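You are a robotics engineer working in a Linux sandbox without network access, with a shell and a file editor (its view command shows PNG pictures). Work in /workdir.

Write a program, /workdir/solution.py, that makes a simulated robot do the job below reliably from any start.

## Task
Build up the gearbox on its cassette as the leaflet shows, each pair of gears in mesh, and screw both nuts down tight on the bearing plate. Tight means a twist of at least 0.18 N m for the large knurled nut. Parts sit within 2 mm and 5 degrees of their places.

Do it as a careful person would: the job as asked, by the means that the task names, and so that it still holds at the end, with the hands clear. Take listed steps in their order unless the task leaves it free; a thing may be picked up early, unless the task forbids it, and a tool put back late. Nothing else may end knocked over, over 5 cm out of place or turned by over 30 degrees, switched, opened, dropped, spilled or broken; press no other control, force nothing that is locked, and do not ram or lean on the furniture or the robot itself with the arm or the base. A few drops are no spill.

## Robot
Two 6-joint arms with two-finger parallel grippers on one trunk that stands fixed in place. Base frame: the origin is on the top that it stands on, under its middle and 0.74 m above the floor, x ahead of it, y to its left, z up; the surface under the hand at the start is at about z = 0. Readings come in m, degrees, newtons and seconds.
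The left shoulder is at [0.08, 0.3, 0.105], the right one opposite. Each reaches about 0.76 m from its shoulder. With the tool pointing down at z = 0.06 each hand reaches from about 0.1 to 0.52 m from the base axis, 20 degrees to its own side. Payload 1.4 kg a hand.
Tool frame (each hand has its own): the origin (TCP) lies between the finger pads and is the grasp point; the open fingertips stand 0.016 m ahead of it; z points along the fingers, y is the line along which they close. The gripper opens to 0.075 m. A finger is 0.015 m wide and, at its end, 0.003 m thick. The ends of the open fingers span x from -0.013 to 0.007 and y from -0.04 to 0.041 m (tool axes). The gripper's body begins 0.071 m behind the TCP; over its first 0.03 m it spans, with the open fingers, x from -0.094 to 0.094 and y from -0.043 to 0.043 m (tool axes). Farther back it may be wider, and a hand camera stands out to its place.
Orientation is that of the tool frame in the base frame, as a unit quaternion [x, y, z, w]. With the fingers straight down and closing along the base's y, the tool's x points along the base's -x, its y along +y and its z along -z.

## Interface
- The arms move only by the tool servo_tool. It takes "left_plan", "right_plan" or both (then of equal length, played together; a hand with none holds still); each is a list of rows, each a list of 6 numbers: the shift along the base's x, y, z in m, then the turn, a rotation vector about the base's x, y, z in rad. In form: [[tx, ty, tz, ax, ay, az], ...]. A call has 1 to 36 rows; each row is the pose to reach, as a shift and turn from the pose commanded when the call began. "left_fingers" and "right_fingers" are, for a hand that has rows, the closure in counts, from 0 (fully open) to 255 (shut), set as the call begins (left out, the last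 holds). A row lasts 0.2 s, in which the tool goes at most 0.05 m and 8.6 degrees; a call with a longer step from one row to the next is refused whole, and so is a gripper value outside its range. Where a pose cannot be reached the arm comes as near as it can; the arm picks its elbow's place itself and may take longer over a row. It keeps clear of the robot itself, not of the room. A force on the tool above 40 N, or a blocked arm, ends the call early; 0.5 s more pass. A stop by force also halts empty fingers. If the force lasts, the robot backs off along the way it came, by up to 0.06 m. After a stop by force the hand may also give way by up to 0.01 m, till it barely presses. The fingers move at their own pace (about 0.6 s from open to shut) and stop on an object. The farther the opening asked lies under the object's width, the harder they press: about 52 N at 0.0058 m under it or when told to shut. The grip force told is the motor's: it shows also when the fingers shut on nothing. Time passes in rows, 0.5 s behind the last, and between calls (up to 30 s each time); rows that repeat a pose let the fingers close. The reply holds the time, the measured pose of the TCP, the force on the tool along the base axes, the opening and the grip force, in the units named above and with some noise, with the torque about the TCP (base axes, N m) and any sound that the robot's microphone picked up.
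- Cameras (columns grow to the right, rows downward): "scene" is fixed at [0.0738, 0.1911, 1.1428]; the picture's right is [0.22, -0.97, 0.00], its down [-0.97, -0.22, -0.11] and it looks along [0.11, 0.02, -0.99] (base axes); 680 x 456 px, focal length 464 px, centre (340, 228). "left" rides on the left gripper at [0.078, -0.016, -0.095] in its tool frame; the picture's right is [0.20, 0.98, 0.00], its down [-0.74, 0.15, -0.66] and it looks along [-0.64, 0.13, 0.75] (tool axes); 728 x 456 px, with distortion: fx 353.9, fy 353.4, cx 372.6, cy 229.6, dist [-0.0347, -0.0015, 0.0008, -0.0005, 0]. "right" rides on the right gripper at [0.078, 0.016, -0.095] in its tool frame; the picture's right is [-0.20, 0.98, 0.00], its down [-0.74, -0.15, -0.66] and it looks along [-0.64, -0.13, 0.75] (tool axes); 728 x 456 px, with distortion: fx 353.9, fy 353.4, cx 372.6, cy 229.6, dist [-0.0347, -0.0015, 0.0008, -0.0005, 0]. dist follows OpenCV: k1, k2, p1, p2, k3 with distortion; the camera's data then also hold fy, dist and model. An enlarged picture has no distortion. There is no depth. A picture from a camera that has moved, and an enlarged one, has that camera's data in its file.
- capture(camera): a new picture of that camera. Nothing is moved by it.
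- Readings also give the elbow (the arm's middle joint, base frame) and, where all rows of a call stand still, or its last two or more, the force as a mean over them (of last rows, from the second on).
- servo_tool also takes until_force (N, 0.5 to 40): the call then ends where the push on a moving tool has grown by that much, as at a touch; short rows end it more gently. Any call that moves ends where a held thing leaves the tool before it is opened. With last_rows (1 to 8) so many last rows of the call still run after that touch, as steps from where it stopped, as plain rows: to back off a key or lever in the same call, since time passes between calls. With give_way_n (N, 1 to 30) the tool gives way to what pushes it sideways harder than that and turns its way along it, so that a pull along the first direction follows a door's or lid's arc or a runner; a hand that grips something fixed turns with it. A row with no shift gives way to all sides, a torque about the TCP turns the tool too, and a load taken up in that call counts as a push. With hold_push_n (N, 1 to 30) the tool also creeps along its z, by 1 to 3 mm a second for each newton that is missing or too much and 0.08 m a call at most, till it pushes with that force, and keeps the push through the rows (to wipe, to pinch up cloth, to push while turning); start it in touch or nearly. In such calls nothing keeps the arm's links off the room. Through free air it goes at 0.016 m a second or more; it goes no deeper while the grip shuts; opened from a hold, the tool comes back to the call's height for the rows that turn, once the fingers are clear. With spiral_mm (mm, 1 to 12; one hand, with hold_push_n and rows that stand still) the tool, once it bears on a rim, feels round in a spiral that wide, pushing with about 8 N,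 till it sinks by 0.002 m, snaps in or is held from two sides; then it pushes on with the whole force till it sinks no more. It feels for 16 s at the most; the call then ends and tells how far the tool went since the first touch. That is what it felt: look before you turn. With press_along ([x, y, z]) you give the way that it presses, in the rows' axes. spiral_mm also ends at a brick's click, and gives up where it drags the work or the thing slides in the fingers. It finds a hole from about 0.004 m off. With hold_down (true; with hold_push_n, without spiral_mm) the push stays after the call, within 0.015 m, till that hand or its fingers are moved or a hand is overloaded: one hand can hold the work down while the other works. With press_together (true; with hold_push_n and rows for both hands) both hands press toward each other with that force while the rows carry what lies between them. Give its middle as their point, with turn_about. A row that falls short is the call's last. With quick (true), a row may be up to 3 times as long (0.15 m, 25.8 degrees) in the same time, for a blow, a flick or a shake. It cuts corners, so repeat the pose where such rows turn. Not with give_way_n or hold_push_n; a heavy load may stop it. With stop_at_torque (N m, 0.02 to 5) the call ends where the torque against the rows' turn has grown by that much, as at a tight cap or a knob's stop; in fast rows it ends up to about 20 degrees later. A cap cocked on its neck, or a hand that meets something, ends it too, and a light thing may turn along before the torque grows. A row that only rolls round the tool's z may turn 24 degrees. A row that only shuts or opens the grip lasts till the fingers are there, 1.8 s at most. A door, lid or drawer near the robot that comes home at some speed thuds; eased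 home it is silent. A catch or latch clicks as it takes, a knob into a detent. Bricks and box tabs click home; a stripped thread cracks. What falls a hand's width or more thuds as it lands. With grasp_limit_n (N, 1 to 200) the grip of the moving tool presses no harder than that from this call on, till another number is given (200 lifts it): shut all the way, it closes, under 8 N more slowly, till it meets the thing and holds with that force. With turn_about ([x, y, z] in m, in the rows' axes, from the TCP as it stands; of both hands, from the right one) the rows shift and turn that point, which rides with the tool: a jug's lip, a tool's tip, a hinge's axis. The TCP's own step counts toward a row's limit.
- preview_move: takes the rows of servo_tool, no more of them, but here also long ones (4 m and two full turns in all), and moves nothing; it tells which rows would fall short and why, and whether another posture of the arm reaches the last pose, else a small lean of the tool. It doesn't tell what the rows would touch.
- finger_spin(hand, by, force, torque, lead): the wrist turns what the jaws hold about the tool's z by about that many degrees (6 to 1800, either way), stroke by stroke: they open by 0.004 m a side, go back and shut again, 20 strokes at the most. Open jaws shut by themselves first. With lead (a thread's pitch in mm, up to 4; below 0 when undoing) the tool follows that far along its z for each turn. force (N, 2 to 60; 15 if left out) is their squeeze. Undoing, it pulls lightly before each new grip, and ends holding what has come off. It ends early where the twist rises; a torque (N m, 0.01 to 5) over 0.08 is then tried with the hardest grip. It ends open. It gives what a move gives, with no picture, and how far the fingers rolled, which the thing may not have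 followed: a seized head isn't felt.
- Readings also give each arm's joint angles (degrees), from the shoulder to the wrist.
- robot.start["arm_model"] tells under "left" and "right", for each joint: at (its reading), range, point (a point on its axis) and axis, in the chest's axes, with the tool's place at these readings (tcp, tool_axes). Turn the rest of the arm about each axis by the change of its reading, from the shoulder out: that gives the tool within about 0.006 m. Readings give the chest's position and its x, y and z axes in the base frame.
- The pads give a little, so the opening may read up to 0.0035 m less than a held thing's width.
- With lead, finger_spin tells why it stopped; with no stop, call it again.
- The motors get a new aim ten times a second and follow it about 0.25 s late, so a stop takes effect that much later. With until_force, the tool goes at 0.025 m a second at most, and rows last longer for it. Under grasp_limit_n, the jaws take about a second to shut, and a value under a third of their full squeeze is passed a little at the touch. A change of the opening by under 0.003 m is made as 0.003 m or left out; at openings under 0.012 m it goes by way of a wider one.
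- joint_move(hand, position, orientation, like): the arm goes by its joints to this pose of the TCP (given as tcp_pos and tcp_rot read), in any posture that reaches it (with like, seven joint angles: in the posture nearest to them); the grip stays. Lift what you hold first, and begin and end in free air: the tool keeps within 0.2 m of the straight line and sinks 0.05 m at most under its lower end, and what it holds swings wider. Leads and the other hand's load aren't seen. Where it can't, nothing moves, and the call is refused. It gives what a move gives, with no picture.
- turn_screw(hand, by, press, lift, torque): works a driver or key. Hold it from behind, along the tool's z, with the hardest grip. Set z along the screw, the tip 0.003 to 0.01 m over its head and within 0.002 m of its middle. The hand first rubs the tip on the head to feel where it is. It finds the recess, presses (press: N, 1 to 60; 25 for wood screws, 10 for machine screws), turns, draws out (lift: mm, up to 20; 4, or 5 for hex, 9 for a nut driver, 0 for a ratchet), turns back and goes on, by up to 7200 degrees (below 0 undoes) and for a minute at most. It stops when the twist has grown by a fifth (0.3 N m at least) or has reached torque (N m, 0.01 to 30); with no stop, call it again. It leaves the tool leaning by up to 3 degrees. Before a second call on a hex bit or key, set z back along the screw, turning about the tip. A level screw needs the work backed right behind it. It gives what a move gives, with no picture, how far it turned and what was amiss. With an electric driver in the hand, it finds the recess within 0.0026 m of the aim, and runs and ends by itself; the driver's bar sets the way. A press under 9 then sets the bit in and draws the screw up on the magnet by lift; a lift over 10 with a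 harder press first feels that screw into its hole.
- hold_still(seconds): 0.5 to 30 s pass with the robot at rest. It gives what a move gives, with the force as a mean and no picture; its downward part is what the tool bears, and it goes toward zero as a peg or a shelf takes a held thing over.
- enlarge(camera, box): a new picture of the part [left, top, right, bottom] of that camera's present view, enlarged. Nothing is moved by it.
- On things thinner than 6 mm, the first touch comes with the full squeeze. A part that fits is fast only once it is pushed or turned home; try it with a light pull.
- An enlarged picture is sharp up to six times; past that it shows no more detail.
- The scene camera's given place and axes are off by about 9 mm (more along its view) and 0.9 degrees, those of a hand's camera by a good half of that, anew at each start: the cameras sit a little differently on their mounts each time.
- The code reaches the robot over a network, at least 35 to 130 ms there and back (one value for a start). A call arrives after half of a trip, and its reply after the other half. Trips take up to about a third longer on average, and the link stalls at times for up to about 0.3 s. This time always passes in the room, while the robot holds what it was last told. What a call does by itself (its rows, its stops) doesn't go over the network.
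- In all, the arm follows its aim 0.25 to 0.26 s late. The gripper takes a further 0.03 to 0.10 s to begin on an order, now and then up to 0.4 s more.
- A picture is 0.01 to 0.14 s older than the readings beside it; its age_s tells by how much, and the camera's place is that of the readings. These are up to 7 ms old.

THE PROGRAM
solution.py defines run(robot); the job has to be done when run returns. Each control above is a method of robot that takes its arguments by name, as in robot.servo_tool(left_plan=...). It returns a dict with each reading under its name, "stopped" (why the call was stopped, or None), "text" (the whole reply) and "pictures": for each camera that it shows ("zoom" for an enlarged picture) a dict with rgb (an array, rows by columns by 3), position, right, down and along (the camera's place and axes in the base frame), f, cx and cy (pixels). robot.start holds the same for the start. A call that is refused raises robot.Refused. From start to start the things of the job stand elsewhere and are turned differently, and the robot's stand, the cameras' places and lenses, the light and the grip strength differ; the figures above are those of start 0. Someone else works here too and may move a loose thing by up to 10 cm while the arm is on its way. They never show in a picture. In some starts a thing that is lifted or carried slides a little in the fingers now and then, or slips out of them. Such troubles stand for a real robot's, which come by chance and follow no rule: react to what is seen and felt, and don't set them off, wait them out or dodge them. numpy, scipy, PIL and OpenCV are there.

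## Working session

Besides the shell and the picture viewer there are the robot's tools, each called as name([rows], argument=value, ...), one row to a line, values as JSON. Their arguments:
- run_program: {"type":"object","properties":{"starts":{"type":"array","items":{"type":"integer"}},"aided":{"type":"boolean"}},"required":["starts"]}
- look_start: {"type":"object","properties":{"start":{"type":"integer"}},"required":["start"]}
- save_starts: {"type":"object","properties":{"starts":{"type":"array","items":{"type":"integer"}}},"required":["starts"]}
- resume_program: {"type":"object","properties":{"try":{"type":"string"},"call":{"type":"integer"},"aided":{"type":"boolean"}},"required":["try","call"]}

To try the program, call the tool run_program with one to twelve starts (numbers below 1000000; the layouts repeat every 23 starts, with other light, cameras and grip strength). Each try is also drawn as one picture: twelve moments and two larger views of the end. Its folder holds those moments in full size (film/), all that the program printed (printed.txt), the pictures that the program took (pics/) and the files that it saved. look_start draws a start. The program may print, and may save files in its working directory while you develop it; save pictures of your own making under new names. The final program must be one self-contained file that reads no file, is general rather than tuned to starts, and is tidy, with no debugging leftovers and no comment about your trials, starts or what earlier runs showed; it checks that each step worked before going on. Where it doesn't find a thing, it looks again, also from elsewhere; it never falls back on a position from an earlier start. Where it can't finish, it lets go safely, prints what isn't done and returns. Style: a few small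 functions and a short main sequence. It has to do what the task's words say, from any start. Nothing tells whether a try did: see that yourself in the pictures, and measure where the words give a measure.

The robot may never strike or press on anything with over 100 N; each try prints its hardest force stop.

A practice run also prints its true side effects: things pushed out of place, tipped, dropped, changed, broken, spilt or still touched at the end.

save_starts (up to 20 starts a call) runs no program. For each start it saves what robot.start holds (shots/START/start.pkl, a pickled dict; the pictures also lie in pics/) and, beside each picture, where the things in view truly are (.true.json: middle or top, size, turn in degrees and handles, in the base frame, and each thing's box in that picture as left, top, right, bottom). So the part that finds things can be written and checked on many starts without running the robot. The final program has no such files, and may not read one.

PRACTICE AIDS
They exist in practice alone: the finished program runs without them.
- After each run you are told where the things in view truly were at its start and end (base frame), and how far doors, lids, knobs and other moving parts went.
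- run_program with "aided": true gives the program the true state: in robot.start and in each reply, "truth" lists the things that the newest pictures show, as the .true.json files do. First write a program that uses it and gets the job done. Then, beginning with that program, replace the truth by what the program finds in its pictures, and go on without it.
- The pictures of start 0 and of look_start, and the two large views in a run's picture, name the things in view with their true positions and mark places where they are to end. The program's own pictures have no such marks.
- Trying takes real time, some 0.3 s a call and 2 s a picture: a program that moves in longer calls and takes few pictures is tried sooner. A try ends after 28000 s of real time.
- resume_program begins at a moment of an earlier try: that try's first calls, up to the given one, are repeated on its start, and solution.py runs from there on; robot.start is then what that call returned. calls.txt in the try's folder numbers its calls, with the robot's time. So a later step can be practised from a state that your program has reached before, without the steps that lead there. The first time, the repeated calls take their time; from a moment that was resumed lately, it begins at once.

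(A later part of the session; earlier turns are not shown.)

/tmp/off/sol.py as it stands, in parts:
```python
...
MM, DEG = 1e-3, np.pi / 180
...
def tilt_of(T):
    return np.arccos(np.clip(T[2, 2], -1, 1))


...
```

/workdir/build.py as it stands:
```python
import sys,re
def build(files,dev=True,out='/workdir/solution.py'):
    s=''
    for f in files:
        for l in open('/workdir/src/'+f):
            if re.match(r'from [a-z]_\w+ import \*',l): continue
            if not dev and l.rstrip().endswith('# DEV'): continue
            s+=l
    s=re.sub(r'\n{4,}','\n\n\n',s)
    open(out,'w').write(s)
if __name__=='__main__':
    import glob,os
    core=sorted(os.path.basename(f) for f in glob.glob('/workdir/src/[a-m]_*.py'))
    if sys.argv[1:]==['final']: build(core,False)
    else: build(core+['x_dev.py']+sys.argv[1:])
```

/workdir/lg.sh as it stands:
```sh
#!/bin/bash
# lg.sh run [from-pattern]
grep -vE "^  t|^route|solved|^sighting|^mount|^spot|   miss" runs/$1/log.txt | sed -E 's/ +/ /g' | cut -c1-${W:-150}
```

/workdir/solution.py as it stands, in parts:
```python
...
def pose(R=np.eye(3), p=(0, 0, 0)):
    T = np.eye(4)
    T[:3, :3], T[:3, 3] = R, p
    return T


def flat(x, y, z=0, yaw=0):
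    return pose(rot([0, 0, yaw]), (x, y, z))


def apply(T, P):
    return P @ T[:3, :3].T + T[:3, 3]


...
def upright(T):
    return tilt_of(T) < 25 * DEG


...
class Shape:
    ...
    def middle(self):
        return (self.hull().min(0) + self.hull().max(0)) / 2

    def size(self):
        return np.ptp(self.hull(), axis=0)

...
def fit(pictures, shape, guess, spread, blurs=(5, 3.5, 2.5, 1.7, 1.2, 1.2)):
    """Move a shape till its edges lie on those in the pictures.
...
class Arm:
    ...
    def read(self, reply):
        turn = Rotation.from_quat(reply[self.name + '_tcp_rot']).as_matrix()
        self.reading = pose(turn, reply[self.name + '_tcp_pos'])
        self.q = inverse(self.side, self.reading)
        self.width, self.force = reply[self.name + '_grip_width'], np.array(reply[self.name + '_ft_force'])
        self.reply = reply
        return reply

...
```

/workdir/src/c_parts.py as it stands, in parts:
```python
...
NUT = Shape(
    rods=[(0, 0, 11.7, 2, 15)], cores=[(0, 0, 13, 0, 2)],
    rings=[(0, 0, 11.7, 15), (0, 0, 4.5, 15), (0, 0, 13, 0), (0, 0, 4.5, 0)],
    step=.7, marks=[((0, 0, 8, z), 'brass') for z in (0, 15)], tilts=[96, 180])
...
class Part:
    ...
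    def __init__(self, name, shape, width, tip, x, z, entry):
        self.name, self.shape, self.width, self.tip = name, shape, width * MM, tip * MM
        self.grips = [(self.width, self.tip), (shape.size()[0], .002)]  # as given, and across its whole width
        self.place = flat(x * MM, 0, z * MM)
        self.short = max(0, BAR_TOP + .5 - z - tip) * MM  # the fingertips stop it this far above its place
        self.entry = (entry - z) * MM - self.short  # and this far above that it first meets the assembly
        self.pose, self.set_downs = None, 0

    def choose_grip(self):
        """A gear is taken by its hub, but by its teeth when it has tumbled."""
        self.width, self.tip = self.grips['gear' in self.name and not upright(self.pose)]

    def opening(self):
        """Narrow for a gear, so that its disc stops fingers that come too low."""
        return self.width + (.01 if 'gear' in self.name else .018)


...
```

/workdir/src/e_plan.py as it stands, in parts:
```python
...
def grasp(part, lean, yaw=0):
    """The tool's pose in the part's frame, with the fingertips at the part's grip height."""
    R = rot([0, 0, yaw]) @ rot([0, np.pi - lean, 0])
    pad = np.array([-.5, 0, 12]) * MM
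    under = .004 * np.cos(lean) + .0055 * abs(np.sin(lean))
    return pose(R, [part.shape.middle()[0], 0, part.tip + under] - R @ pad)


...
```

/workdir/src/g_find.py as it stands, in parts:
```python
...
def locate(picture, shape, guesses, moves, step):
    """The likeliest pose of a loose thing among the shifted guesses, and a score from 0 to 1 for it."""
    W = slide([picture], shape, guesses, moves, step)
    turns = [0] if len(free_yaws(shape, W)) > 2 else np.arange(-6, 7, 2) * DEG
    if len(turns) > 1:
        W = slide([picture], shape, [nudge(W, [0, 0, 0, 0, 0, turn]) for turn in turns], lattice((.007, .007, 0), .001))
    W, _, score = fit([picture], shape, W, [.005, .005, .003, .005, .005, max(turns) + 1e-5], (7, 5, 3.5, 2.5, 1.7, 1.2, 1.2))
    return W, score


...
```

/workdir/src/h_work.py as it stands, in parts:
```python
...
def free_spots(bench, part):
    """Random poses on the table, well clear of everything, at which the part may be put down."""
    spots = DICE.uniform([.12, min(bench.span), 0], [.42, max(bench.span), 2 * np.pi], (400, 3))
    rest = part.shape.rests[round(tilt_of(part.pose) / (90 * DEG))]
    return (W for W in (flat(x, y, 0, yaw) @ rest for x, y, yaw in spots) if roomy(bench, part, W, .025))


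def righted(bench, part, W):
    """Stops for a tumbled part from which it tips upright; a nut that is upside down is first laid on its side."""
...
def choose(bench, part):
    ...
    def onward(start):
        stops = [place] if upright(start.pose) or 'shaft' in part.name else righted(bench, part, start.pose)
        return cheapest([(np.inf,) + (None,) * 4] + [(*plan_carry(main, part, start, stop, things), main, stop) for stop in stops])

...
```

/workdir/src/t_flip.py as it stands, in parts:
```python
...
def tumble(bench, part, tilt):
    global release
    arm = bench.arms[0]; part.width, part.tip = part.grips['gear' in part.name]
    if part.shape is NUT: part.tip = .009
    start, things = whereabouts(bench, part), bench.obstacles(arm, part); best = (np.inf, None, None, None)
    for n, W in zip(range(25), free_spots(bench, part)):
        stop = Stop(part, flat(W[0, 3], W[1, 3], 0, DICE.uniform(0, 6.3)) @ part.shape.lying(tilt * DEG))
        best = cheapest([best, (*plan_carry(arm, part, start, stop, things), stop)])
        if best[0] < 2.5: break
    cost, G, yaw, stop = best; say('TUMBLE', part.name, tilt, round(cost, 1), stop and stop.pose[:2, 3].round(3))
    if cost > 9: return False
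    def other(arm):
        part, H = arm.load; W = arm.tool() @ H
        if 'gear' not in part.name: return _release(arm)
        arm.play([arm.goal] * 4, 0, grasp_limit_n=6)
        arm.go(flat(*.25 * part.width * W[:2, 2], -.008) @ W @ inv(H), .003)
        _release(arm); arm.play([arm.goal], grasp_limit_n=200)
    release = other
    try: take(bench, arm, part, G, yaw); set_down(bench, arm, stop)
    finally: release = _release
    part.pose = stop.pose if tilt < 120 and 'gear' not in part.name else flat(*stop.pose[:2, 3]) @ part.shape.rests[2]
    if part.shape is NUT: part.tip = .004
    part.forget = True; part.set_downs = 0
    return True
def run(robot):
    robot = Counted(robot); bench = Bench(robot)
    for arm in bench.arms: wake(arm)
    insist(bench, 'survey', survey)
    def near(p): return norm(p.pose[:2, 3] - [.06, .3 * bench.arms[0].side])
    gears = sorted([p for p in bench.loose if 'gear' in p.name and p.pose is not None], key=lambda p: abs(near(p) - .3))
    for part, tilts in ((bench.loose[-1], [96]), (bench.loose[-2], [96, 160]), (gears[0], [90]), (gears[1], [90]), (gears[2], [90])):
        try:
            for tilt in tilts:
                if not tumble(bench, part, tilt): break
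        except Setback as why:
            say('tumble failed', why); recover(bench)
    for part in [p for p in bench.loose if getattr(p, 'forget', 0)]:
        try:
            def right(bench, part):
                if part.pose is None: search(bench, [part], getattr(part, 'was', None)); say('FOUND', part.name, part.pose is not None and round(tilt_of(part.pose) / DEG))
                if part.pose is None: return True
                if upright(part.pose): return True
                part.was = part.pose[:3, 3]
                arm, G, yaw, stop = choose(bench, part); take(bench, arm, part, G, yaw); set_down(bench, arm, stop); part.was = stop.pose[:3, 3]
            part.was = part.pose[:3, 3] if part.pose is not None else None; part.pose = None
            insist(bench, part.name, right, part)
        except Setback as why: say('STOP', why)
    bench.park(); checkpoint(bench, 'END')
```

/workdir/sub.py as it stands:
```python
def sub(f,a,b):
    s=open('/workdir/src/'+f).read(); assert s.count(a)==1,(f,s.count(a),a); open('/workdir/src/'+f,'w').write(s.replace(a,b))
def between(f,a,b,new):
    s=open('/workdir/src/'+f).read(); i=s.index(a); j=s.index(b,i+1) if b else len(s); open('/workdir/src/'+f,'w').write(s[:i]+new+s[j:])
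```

```bash
cd /workdir && python3 - <<'E'
from sub import *
sub('c_parts.py',"        self.grips = [(self.width, self.tip), (shape.size()[0], .002)]  # as given, and across its whole width\n",
"        self.grips = [(self.width, self.tip), (shape.size()[0], .0045) if 'gear' in name else (self.width, .55 * shape.size()[2])]\n")
sub('c_parts.py',"self.pose, self.set_downs = None, 0","self.pose, self.tumbled, self.set_downs = None, False, 0")
between('c_parts.py','    def choose_grip','    def opening','''    def choose_grip(self):
        """A short part that has tumbled is taken half way up; a gear then by its teeth instead of its hub."""
        self.tumbled = not (upright(self.pose) or self.shape.slender)
        self.width, self.tip = self.grips[self.tumbled]

''')
sub('e_plan.py',"under = .004 * np.cos(lean) + .0055 * abs(np.sin(lean))","under = 0 if part.tumbled else .004 * np.cos(lean) + .0055 * abs(np.sin(lean))")
sub('g_find.py','''    W, _, score = fit([picture], shape, W, [.005, .005, .003, .005, .005, max(turns) + 1e-5], (7, 5, 3.5, 2.5, 1.7, 1.2, 1.2))
''','''    doubt = .0001 if W[2, 2] < -.99 else .003  # a bare underside tells little about its height
    W, _, score = fit([picture], shape, W, [.005, .005, doubt, .005, .005, max(turns) + 1e-5], (7, 5, 3.5, 2.5, 1.7, 1.2, 1.2))
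''')
sub('h_work.py',"stops = [place] if upright(start.pose) or 'shaft' in part.name else righted(bench, part, start.pose)","stops = righted(bench, part, start.pose) if part.tumbled else [place]")
s=open('src/t_flip.py').read()
s=s.replace("part.width, part.tip = part.grips['gear' in part.name]\n    if part.shape is NUT: part.tip = .009\n","part.tumbled = True; part.width, part.tip = part.grips[1]\n")
s=s.replace("    if part.shape is NUT: part.tip = .004\n","")
s=s.replace("(bench.loose[-1], [96]), (bench.loose[-2], [96, 160]), (gears[0], [90]), (gears[1], [90]), (gears[2], [90])","(bench.loose[-1], [80]), (bench.loose[-2], [80, 160]), (gears[0], [90]), (gears[1], [90])")
s=s.replace("part.pose = stop.pose if tilt < 120 and","part.pose = flat(*apply(stop.pose, part.shape.middle())[:2], 0, np.arctan2(stop.pose[1, 2], stop.pose[0, 2])) @ flat(.005, 0) @ part.shape.rests[1] if tilt < 120 and")
open('src/t_flip.py','w').write(s)
E
grep -n "tumbled\|choose_grip" src/[a-h]*.py | cut -c1-170; python3 build.py t_flip.py; python3 -c "import ast;ast.parse(open('/workdir/solution.py').read())"
```

```text
src/b_vision.py:20:    marks: circles, each with its colour; tilts: the angles at which it can lie when it has tumbled;
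src/c_parts.py:70:        self.pose, self.tumbled, self.set_downs = None, False, 0
src/c_parts.py:72:    def choose_grip(self):
src/c_parts.py:73:        """A short part that has tumbled is taken half way up; a gear then by its teeth instead of its hub."""
src/c_parts.py:74:        self.tumbled = not (upright(self.pose) or self.shape.slender)
src/c_parts.py:75:        self.width, self.tip = self.grips[self.tumbled]
src/e_plan.py:8:ASIDE = np.array([0, -4, 4, -8, 8, -15, 15, -22, 22, -30, 30]) * DEG  # from the mean tilt of a tumbled part
src/e_plan.py:40:    under = 0 if part.tumbled else .004 * np.cos(lean) + .0055 * abs(np.sin(lean))
src/g_find.py:51:    """Whether a find is well in view and has the right colours; tumbled parts are not sought among other people's things."""
src/h_work.py:30:    """Stops for a tumbled part from which it tips upright; a nut that is upside down is first laid on its side."""
src/h_work.py:42:        stops = righted(bench, part, start.pose) if part.tumbled else [place]
src/h_work.py:45:    part.choose_grip()
```

```bash
cd /workdir && python3 - <<'E'
from sub import *
sub('h_work.py',"rest = part.shape.rests[round(tilt_of(part.pose) / (90 * DEG))]","rest = min(part.shape.rests, key=lambda rest: abs(tilt_of(rest) - tilt_of(part.pose)))")
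E
python3 build.py t_flip.py
```

```text
(no output)
```

run_program(starts=[0,13,5,20], aided=true)

```text
start 0: the program ran to its end; ended at 1384 s after 1070 calls; force stops 0; side effects: none; picture: runs/045_start0/film.png
truly, at the start (base frame, m): ball bearing middle [0.159, 0.415, 0.005], turned -167.0 degrees; ball bearing middle [0.274, 0.02, 0.005], turned 62.0 degrees; input shaft middle [0.365, 0.303, 0.054], turned -17.0 degrees; output shaft middle [0.446, 0.334, 0.059], turned -115.0 degrees; white banded output gear middle [0.44, 0.036, 0.01], turned -121.0 degrees; yellow banded output gear middle [0.18, -0.101, 0.01], turned 68.0 degrees; yellow banded input gear middle [0.461, 0.164, 0.01], turned -123.0 degrees; red banded output gear middle [0.383, -0.112, 0.01], turned 109.0 degrees; red banded input gear middle [0.443, 0.515, 0.01], turned -26.0 degrees; blue banded output gear middle [0.175, 0.208, 0.01], turned -126.0 degrees; bearing plate middle [0.552, -0.146, 0.006], turned -97.0 degrees; large knurled nut middle [0.371, 0.439, 0.008], turned -44.0 degrees; large knurled nut middle [0.329, -0.041, 0.008], turned 131.0 degrees; shaft block middle [0.457, 0.359, 0.012], turned -115.0 degrees; gearbox leaflet middle [0.623, 0.217, 0.133], turned -93.0 degrees; blue relay middle [0.294, 0.608, 0.022], turned -90.0 degrees
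truly, at the end (base frame, m): ball bearing middle [0.274, 0.02, 0.005], turned 62.0 degrees; input shaft middle [0.365, 0.303, 0.054], turned -17.0 degrees; output shaft middle [0.446, 0.334, 0.059], turned -115.0 degrees; white banded output gear middle [0.44, 0.036, 0.01], turned -121.0 degrees; yellow banded output gear middle [0.18, -0.101, 0.01], turned 68.0 degrees; yellow banded input gear middle [0.461, 0.164, 0.01], turned -123.0 degrees; red banded output gear middle [0.383, -0.112, 0.01], turned 109.0 degrees; red banded input gear middle [0.443, 0.515, 0.01], turned -26.0 degrees; blue banded output gear middle [0.175, 0.208, 0.01], turned -126.0 degrees; blue banded input gear middle [0.263, 0.317, 0.01], turned 33.0 degrees; bearing plate middle [0.552, -0.146, 0.006], turned -97.0 degrees; large knurled nut middle [0.195, 0.471, 0.013], turned -172.0 degrees
TUMBLE nut 80 2.1 [0.32 0.41]
TUMBLE nut 80 1.3 [0.2  0.48]
TUMBLE nut 160 inf None
TUMBLE blue input gear 90 13.7 [0.3 0.3]
TUMBLE yellow output gear 90 13.0 [ 0.12 -0.14]
FOUND nut False
FOUND nut 93
FOUND nut False

start 13: the program ran to its end; ended at 1661 s after 1113 calls; force stops 0; side effects: none; picture: runs/045_start13/film.png
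truly, at the start (base frame, m): ball bearing middle [0.12, -0.091, 0.005], turned 42.0 degrees; ball bearing middle [0.369, -0.394, 0.005], turned 79.0 degrees; input shaft middle [0.222, -0.259, 0.054], turned 104.0 degrees; output shaft middle [0.415, -0.249, 0.059], turned -98.0 degrees; white banded output gear middle [0.119, -0.517, 0.01], turned 12.0 degrees; yellow banded output gear middle [0.158, -0.728, 0.01], turned 72.0 degrees; yellow banded input gear middle [0.205, -0.012, 0.01], turned -160.0 degrees; red banded input gear middle [0.368, -0.031, 0.01], turned -52.0 degrees; blue banded output gear middle [0.144, -0.199, 0.01], turned -167.0 degrees; blue banded input gear middle [0.223, -0.168, 0.01], turned -16.0 degrees; bearing plate middle [0.307, -0.624, 0.006], turned 127.0 degrees; large knurled nut middle [0.394, -0.308, 0.008], turned -73.0 degrees; large knurled nut middle [0.387, -0.453, 0.008], turned -47.0 degrees; shaft block middle [0.418, -0.222, 0.012], turned -98.0 degrees; fuse panel leaflet middle [0.541, 0.288, 0.133], turned -90.0 degrees; gearbox leaflet middle [0.578, -0.375, 0.133], turned -88.0 degrees
truly, at the end (base frame, m): ball bearing middle [0.12, -0.091, 0.005], turned 42.0 degrees; ball bearing middle [0.369, -0.394, 0.005], turned 79.0 degrees; input shaft middle [0.222, -0.259, 0.054], turned 104.0 degrees; output shaft middle [0.415, -0.249, 0.059], turned -98.0 degrees; white banded output gear middle [0.119, -0.517, 0.01], turned 12.0 degrees; yellow banded output gear middle [0.158, -0.728, 0.01], turned 72.0 degrees; yellow banded input gear middle [0.133, -0.578, 0.01], turned 74.0 degrees; red banded output gear middle [0.151, -0.384, 0.01], turned -61.0 degrees; red banded input gear middle [0.368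, -0.031, 0.01], turned -52.0 degrees; blue banded output gear middle [0.144, -0.199, 0.01], turned -167.0 degrees; blue banded input gear middle [0.223, -0.168, 0.01], turned -16.0 degrees; bearing plate middle [0.307, -0.624, 0.006], turned 127.0 degrees; large knurled nut middle [0.234, -0.079, 0.013], turned -115.0 degrees; large knurled nut middle [0.27, -0.666, 0.013], turned -91.0 degrees
TUMBLE nut 80 1.8 [ 0.23 -0.08]
TUMBLE nut 80 1.5 [ 0.17 -0.64]
TUMBLE nut 160 1.1 [ 0.27 -0.68]
TUMBLE yellow input gear 90 4.0 [ 0.17 -0.61]
TUMBLE white output gear 90 13.1 [ 0.28 -0.02]
FOUND yellow input gear 128
yellow input gear: the fingers have missed their grip; trying again
yellow input gear: the part is not where it was; trying again
FOUND yellow input gear 131
yellow input gear: the part is not where it was; trying again
FOUND yellow input gear 135
yellow input gear: the fingers have missed their grip; trying again
yellow input gear: the part is not where it was; trying again
FOUND yellow input gear 0
FOUND nut 177
FOUND nut False
FOUND nut False

start 5: the program ran to its end; ended at 1628 s after 2108 calls; force stops 0; side effects: none; picture: runs/045_start5/film.png
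truly, at the start (base frame, m): ball bearing middle [0.202, -0.034, 0.005], turned 170.0 degrees; ball bearing middle [0.422, 0.361, 0.005], turned -72.0 degrees; output shaft middle [0.413, 0.149, 0.059], turned -72.0 degrees; white banded output gear middle [0.131, 0.087, 0.01], turned -113.0 degrees; yellow banded output gear middle [0.302, -0.087, 0.01], turned -105.0 degrees; yellow banded input gear middle [0.438, 0.46, 0.01], turned 110.0 degrees; red banded output gear middle [0.399, -0.199, 0.01], turned 15.0 degrees; red banded input gear middle [0.363, 0.277, 0.01], turned -77.0 degrees; blue banded output gear middle [0.198, -0.207, 0.01], turned -169.0 degrees; blue banded input gear middle [0.259, 0.317, 0.01], turned -72.0 degrees; bearing plate middle [0.453, -0.058, 0.006], turned 95.0 degrees; large knurled nut middle [0.428, 0.074, 0.008], turned -43.0 degrees; shaft block middle [0.405, 0.175, 0.012], turned -72.0 degrees; gearbox leaflet middle [0.602, 0.199, 0.133], turned -89.0 degrees; blue relay middle [0.294, 0.558, 0.022], turned -90.0 degrees; ignition module middle [0.377, 0.598, 0.031], turned -90.0 degrees
truly, at the end (base frame, m): ball bearing middle [0.202, -0.034, 0.005], turned 170.0 degrees; ball bearing middle [0.422, 0.361, 0.005], turned -72.0 degrees; input shaft middle [0.178, 0.178, 0.054], turned -29.0 degrees; output shaft middle [0.413, 0.149, 0.059], turned -72.0 degrees; white banded output gear middle [0.131, 0.087, 0.01], turned -113.0 degrees; yellow banded output gear middle [0.302, -0.087, 0.01], turned -105.0 degrees; yellow banded input gear middle [0.438, 0.46, 0.01], turned 110.0 degrees; red banded output gear middle [0.399, -0.199, 0.01], turned 15.0 degrees; red banded input gear middle [0.363, 0.277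, 0.01], turned -77.0 degrees; blue banded output gear middle [0.198, -0.207, 0.01], turned -169.0 degrees; blue banded input gear middle [0.259, 0.317, 0.01], turned -72.0 degrees; bearing plate middle [0.453, -0.058, 0.006], turned 95.0 degrees; large knurled nut middle [0.176, 0.436, 0.013], turned -5.0 degrees; large knurled nut middle [0.326, 0.324, 0.013], turned -130.0 degrees
TUMBLE nut 80 2.1 [0.18 0.44]
TUMBLE nut 80 1.6 [0.26 0.41]
TUMBLE nut 160 1.6 [0.21 0.04]
TUMBLE red input gear 90 13.6 [0.35 0.4 ]
TUMBLE white output gear 90 13.2 [0.21 0.24]
FOUND nut 177
FOUND nut 180
FOUND nut False
FOUND nut False

start 20: the program ran to its end; ended at 1400 s after 1401 calls; force stops 0; side effects: none; picture: runs/045_start20/film.png
truly, at the start (base frame, m): ball bearing middle [0.354, 0.496, 0.005], turned 67.0 degrees; ball bearing middle [0.146, 0.089, 0.005], turned -94.0 degrees; input shaft middle [0.44, 0.318, 0.054], turned 131.0 degrees; output shaft middle [0.415, 0.198, 0.059], turned -102.0 degrees; white banded output gear middle [0.335, -0.114, 0.01], turned -95.0 degrees; yellow banded output gear middle [0.341, -0.283, 0.01], turned 163.0 degrees; yellow banded input gear middle [0.423, 0.408, 0.01], turned 69.0 degrees; red banded output gear middle [0.192, 0.017, 0.01], turned -43.0 degrees; red banded input gear middle [0.25, 0.255, 0.01], turned -23.0 degrees; blue banded output gear middle [0.197, -0.073, 0.01], turned -118.0 degrees; blue banded input gear middle [0.295, 0.331, 0.01], turned 102.0 degrees; bearing plate middle [0.452, 0.034, 0.006], turned -58.0 degrees; large knurled nut middle [0.204, 0.34, 0.008], turned 140.0 degrees; large knurled nut middle [0.196, 0.103, 0.008], turned 99.0 degrees; shaft block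 middle [0.42, 0.225, 0.012], turned -102.0 degrees; gearbox leaflet middle [0.631, 0.108, 0.133], turned -90.0 degrees
truly, at the end (base frame, m): ball bearing middle [0.354, 0.496, 0.005], turned 67.0 degrees; ball bearing middle [0.146, 0.089, 0.005], turned -94.0 degrees; input shaft middle [0.44, 0.318, 0.054], turned 131.0 degrees; output shaft middle [0.415, 0.198, 0.059], turned -102.0 degrees; white banded output gear middle [0.335, -0.114, 0.01], turned -95.0 degrees; yellow banded output gear middle [0.341, -0.283, 0.01], turned 163.0 degrees; yellow banded input gear middle [0.423, 0.408, 0.01], turned 69.0 degrees; red banded output gear middle [0.192, 0.017, 0.01], turned -43.0 degrees; red banded input gear middle [0.251, 0.254, 0.01], turned -23.0 degrees; blue banded output gear middle [0.197, -0.073, 0.01], turned -118.0 degrees; blue banded input gear middle [0.295, 0.331, 0.01], turned 102.0 degrees; bearing plate middle [0.452, 0.034, 0.006], turned -58.0 degrees; large knurled nut middle [0.177, 0.466, 0.013], turned -173.0 degrees; large knurled nut middle [0.336, 0.403, 0.013], turned 166.0 degrees
TUMBLE nut 80 1.8 [0.18 0.47]
TUMBLE nut 80 1.1 [0.16 0.25]
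TUMBLE nut 160 inf None
TUMBLE red output gear 90 15.0 [0.15 0.36]
TUMBLE blue input gear 90 13.3 [0.26 0.41]
FOUND nut 92
FOUND nut False
FOUND nut False
```

```bash
cd /workdir; for r in 0 20 5; do echo == $r; W=130 ./lg.sh 045_start$r | grep -A2000 "===== nut" | grep -E "choose|FOUND|SETB|^found|in hand|identified NUT|'NUT', 9[0-9], 0.[4-9]|'NUT', 180, 0.[5-9]|rummage 0.[5-9]" | head -22; done
```

```text
== 0
 options [('NUT', 96, 0.57), ('BLOCK', 0, 0.53), ('OUTPUT_SHAFT', 0, 0.33), ('PLATE', 0, 0.29)] 71
 rummage 0.56 tilt 20 [189.8 404.42 93.12] False 76
 options [('NUT', 96, 0.43), ('NUT', 180, 0.27), ('NUT', 0, 0.18), ('INPUT_SHAFT', 0, 0.18)] 82
 options [('BLOCK', 0, 0.43), ('NUT', 96, 0.41), ('NUT', 0, 0.36), ('yellowOUT', 0, 0.34)] 83
 options [('NUT', 96, 0.77), ('BLOCK', 0, 0.51), ('NUT', 180, 0.31), ('INPUT_SHAFT', 0, 0.3)] 103
 options [('NUT', 96, 0.42), ('NUT', 180, 0.23), ('NUT', 0, 0.23), ('OUTPUT_SHAFT', 0, 0.2)] 116
 options [('BLOCK', 0, 0.51), ('BEARING', 0, 0.46), ('NUT', 96, 0.42), ('NUT', 0, 0.42)] 119
 options [('NUT', 96, 0.49), ('OUTPUT_SHAFT', 0, 0.28)] 131
 options [('BLOCK', 0, 0.52), ('NUT', 96, 0.42), ('NUT', 0, 0.21), ('NUT', 180, 0.16)] 132
 options [('BLOCK', 0, 0.72), ('OUTPUT_SHAFT', 0, 0.69), ('NUT', 96, 0.4), ('INPUT_SHAFT', 0, 0.33)] 133
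 rummage 0.53 tilt 18 [286.11 144.55 109.78] False 141
 rummage 0.68 tilt 157 [291.11 178.06 94.2 ] False 142
 rummage 0.50 tilt 25 [258.07 59.45 94.27] False 143
 options [('NUT', 96, 0.55), ('NUT', 0, 0.3), ('NUT', 180, 0.26), ('yellowIN', 0, 0.23)] 146
 options [('NUT', 96, 0.43), ('NUT', 180, 0.27), ('yellowIN', 0, 0.25), ('NUT', 0, 0.23)] 159
 options [('NUT', 96, 0.46), ('BLOCK', 0, 0.38), ('NUT', 180, 0.32), ('NUT', 0, 0.29)] 172
 rummage 0.57 tilt 94 [262.08 123.79 117.52] False 181
 options [('NUT', 96, 0.45), ('NUT', 180, 0.26), ('NUT', 0, 0.2), ('OUTPUT_SHAFT', 0, 0.15)] 187
 options [('NUT', 96, 0.49), ('NUT', 180, 0.31), ('BLOCK', 0, 0.28), ('OUTPUT_SHAFT', 0, 0.27)] 221
 options [('NUT', 96, 0.65), ('BLOCK', 0, 0.63), ('INPUT_SHAFT', 0, 0.37), ('NUT', 180, 0.31)] 225
 options [('PLATE', 0, 0.9), ('NUT', 96, 0.67), ('BLOCK', 0, 0.67), ('OUTPUT_SHAFT', 0, 0.31)] 228
 options [('BLOCK', 0, 0.5), ('NUT', 96, 0.41), ('OUTPUT_SHAFT', 0, 0.37), ('INPUT_SHAFT', 0, 0.31)] 231
== 20
 options [('NUT', 96, 0.45), ('NUT', 0, 0.2), ('BEARING', 0, 0.19), ('redIN', 0, 0.19)] 63
 rummage 0.54 tilt 16 [296.52 90.8 114.13] False 78
 rummage 0.73 tilt 176 [247.16 236.37 110.33] False 95
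 options [('NUT', 96, 0.47), ('NUT', 0, 0.23), ('BEARING', 0, 0.2), ('NUT', 180, 0.18)] 97
 options [('NUT', 96, 0.6), ('BLOCK', 0, 0.51), ('INPUT_SHAFT', 0, 0.31), ('NUT', 180, 0.31)] 119
 options [('NUT', 96, 0.43), ('NUT', 0, 0.27), ('NUT', 180, 0.25), ('yellowIN', 0, 0.22)] 151
 options [('BLOCK', 0, 0.57), ('NUT', 96, 0.49), ('redIN', 0, 0.34), ('blueIN', 0, 0.32)] 153
 rummage 0.64 tilt 91 [165.52 253.99 11.83] True 156
FOUND nut 92
choose nut left cost 4.5 lean 90 [0.34 0.4 ]
found 0.53 [-0.13 0.81 1.08 -0.07 0.11 -0.81]
in hand 0.6 [-0.82 0.4 -0.18 0. 0.78 0. ]
in hand 0.62 [-0.05 0.03 0.07 0. 0.08 0. ]
 options [('NUT', 96, 0.47), ('NUT', 0, 0.28), ('NUT', 180, 0.25), ('yellowIN', 0, 0.22)] 162
 options [('NUT', 96, 0.42), ('BEARING', 0, 0.27), ('NUT', 0, 0.27), ('NUT', 180, 0.26)] 174
 options [('NUT', 96, 0.53), ('OUTPUT_SHAFT', 0, 0.3), ('BLOCK', 0, 0.23), ('NUT', 0, 0.23)] 178
 options [('yellowIN', 0, 0.43), ('redOUT', 0, 0.42), ('NUT', 96, 0.4), ('blueOUT', 0, 0.4)] 188
 options [('NUT', 96, 0.4), ('NUT', 180, 0.25), ('NUT', 0, 0.23), ('yellowIN', 0, 0.17)] 189
 options [('NUT', 96, 0.63), ('NUT', 180, 0.27), ('BLOCK', 0, 0.27), ('NUT', 0, 0.25)] 190
 rummage 0.51 tilt 20 [287.74 89.03 107.46] False 216
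 rummage 0.50 tilt 20 [287.69 123.48 107.35] False 217
 options [('NUT', 96, 0.55), ('NUT', 0, 0.26), ('NUT', 180, 0.24), ('OUTPUT_SHAFT', 0, 0.12)] 222
== 5
 options [('NUT', 180, 0.55), ('yellowIN', 0, 0.38), ('NUT', 0, 0.36), ('redIN', 0, 0.31)] 68
 options [('NUT', 96, 0.41), ('OUTPUT_SHAFT', 0, 0.15), ('PLATE', 0, 0.13), ('INPUT_SHAFT', 0, 0.13)] 69
 rummage 0.68 tilt 176 [211.73 40.2 5.61] True 74
FOUND nut 177
choose nut left cost 7.1 lean 178 [0.33 0.33]
found 0.48 [ 0.21 2.7 0.01 -0. -0. 0. ]
in hand 0.5 [ 0. -0.04 -0.84 0.03 -0.33 0. ]
in hand 0.5 [ 0.04 0.06 -0.17 0.23 0.29 0. ]
 options [('NUT', 180, 0.57), ('yellowIN', 0, 0.47), ('NUT', 0, 0.35), ('redIN', 0, 0.33)] 106
 identified NUT 0.57 [329.72 328.36 15. ] -1.0
 options [('NUT', 96, 0.49), ('NUT', 0, 0.29), ('BLOCK', 0, 0.25), ('NUT', 180, 0.25)] 107
FOUND nut 180
choose nut left cost 2.6 lean 134 [0.33 0.33]
found 0.5 [ 4.56 1.42 0.03 0.06 -0.21 -0. ]
in hand 0.64 [ 5.62 -0.6 -5.86 -0.24 -1.64 0. ]
in hand 0.67 [-0.33 0.4 1.33 0.14 2.71 -0. ]
 options [('NUT', 96, 0.45), ('BEARING', 0, 0.41), ('yellowIN', 0, 0.4), ('NUT', 180, 0.4)] 116
 options [('NUT', 96, 0.43), ('NUT', 0, 0.2), ('redIN', 0, 0.19), ('yellowIN', 0, 0.19)] 117
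 rummage 0.53 tilt 176 [241.81 366.01 147.55] False 127
 options [('NUT', 96, 0.46), ('INPUT_SHAFT', 0, 0.19), ('OUTPUT_SHAFT', 0, 0.19), ('BLOCK', 0, 0.15)] 129
 options [('BLOCK', 0, 0.47), ('NUT', 96, 0.46), ('NUT', 180, 0.4), ('redOUT', 0, 0.39)] 133
 options [('NUT', 96, 0.43), ('NUT', 0, 0.25), ('NUT', 180, 0.23), ('BEARING', 0, 0.21)] 145
```

```bash
cd /workdir && ls && cat build.py && wc -l src/*.py
```

```text
build.py
dev
kin0.py
layouts.pkl
lg.sh
mont.py
old
pics
runs
shots
solution.py
src
start0
sub.py
tools_layouts.py
view
import sys,re
def build(files,dev=True,out='/workdir/solution.py'):
    s=''
    for f in files:
        for l in open('/workdir/src/'+f):
            if re.match(r'from [a-z]_\w+ import \*',l): continue
            if not dev and l.rstrip().endswith('# DEV'): continue
            s+=l
    s=re.sub(r'\n{4,}','\n\n\n',s)
    open(out,'w').write(s)
if __name__=='__main__':
    import glob,os
    core=sorted(os.path.basename(f) for f in glob.glob('/workdir/src/[a-m]_*.py'))
    if sys.argv[1:]==['final']: build(core,False)
    else: build(core+['x_dev.py']+sys.argv[1:])
  107 src/a_geom.py
  243 src/b_vision.py
   93 src/c_parts.py
  164 src/d_arm.py
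  172 src/e_plan.py
  195 src/f_bench.py
  196 src/g_find.py
  361 src/h_work.py
   24 src/t_drop.py
   47 src/t_flip.py
   18 src/t_probe.py
   66 src/x_dev.py
 1686 total
```

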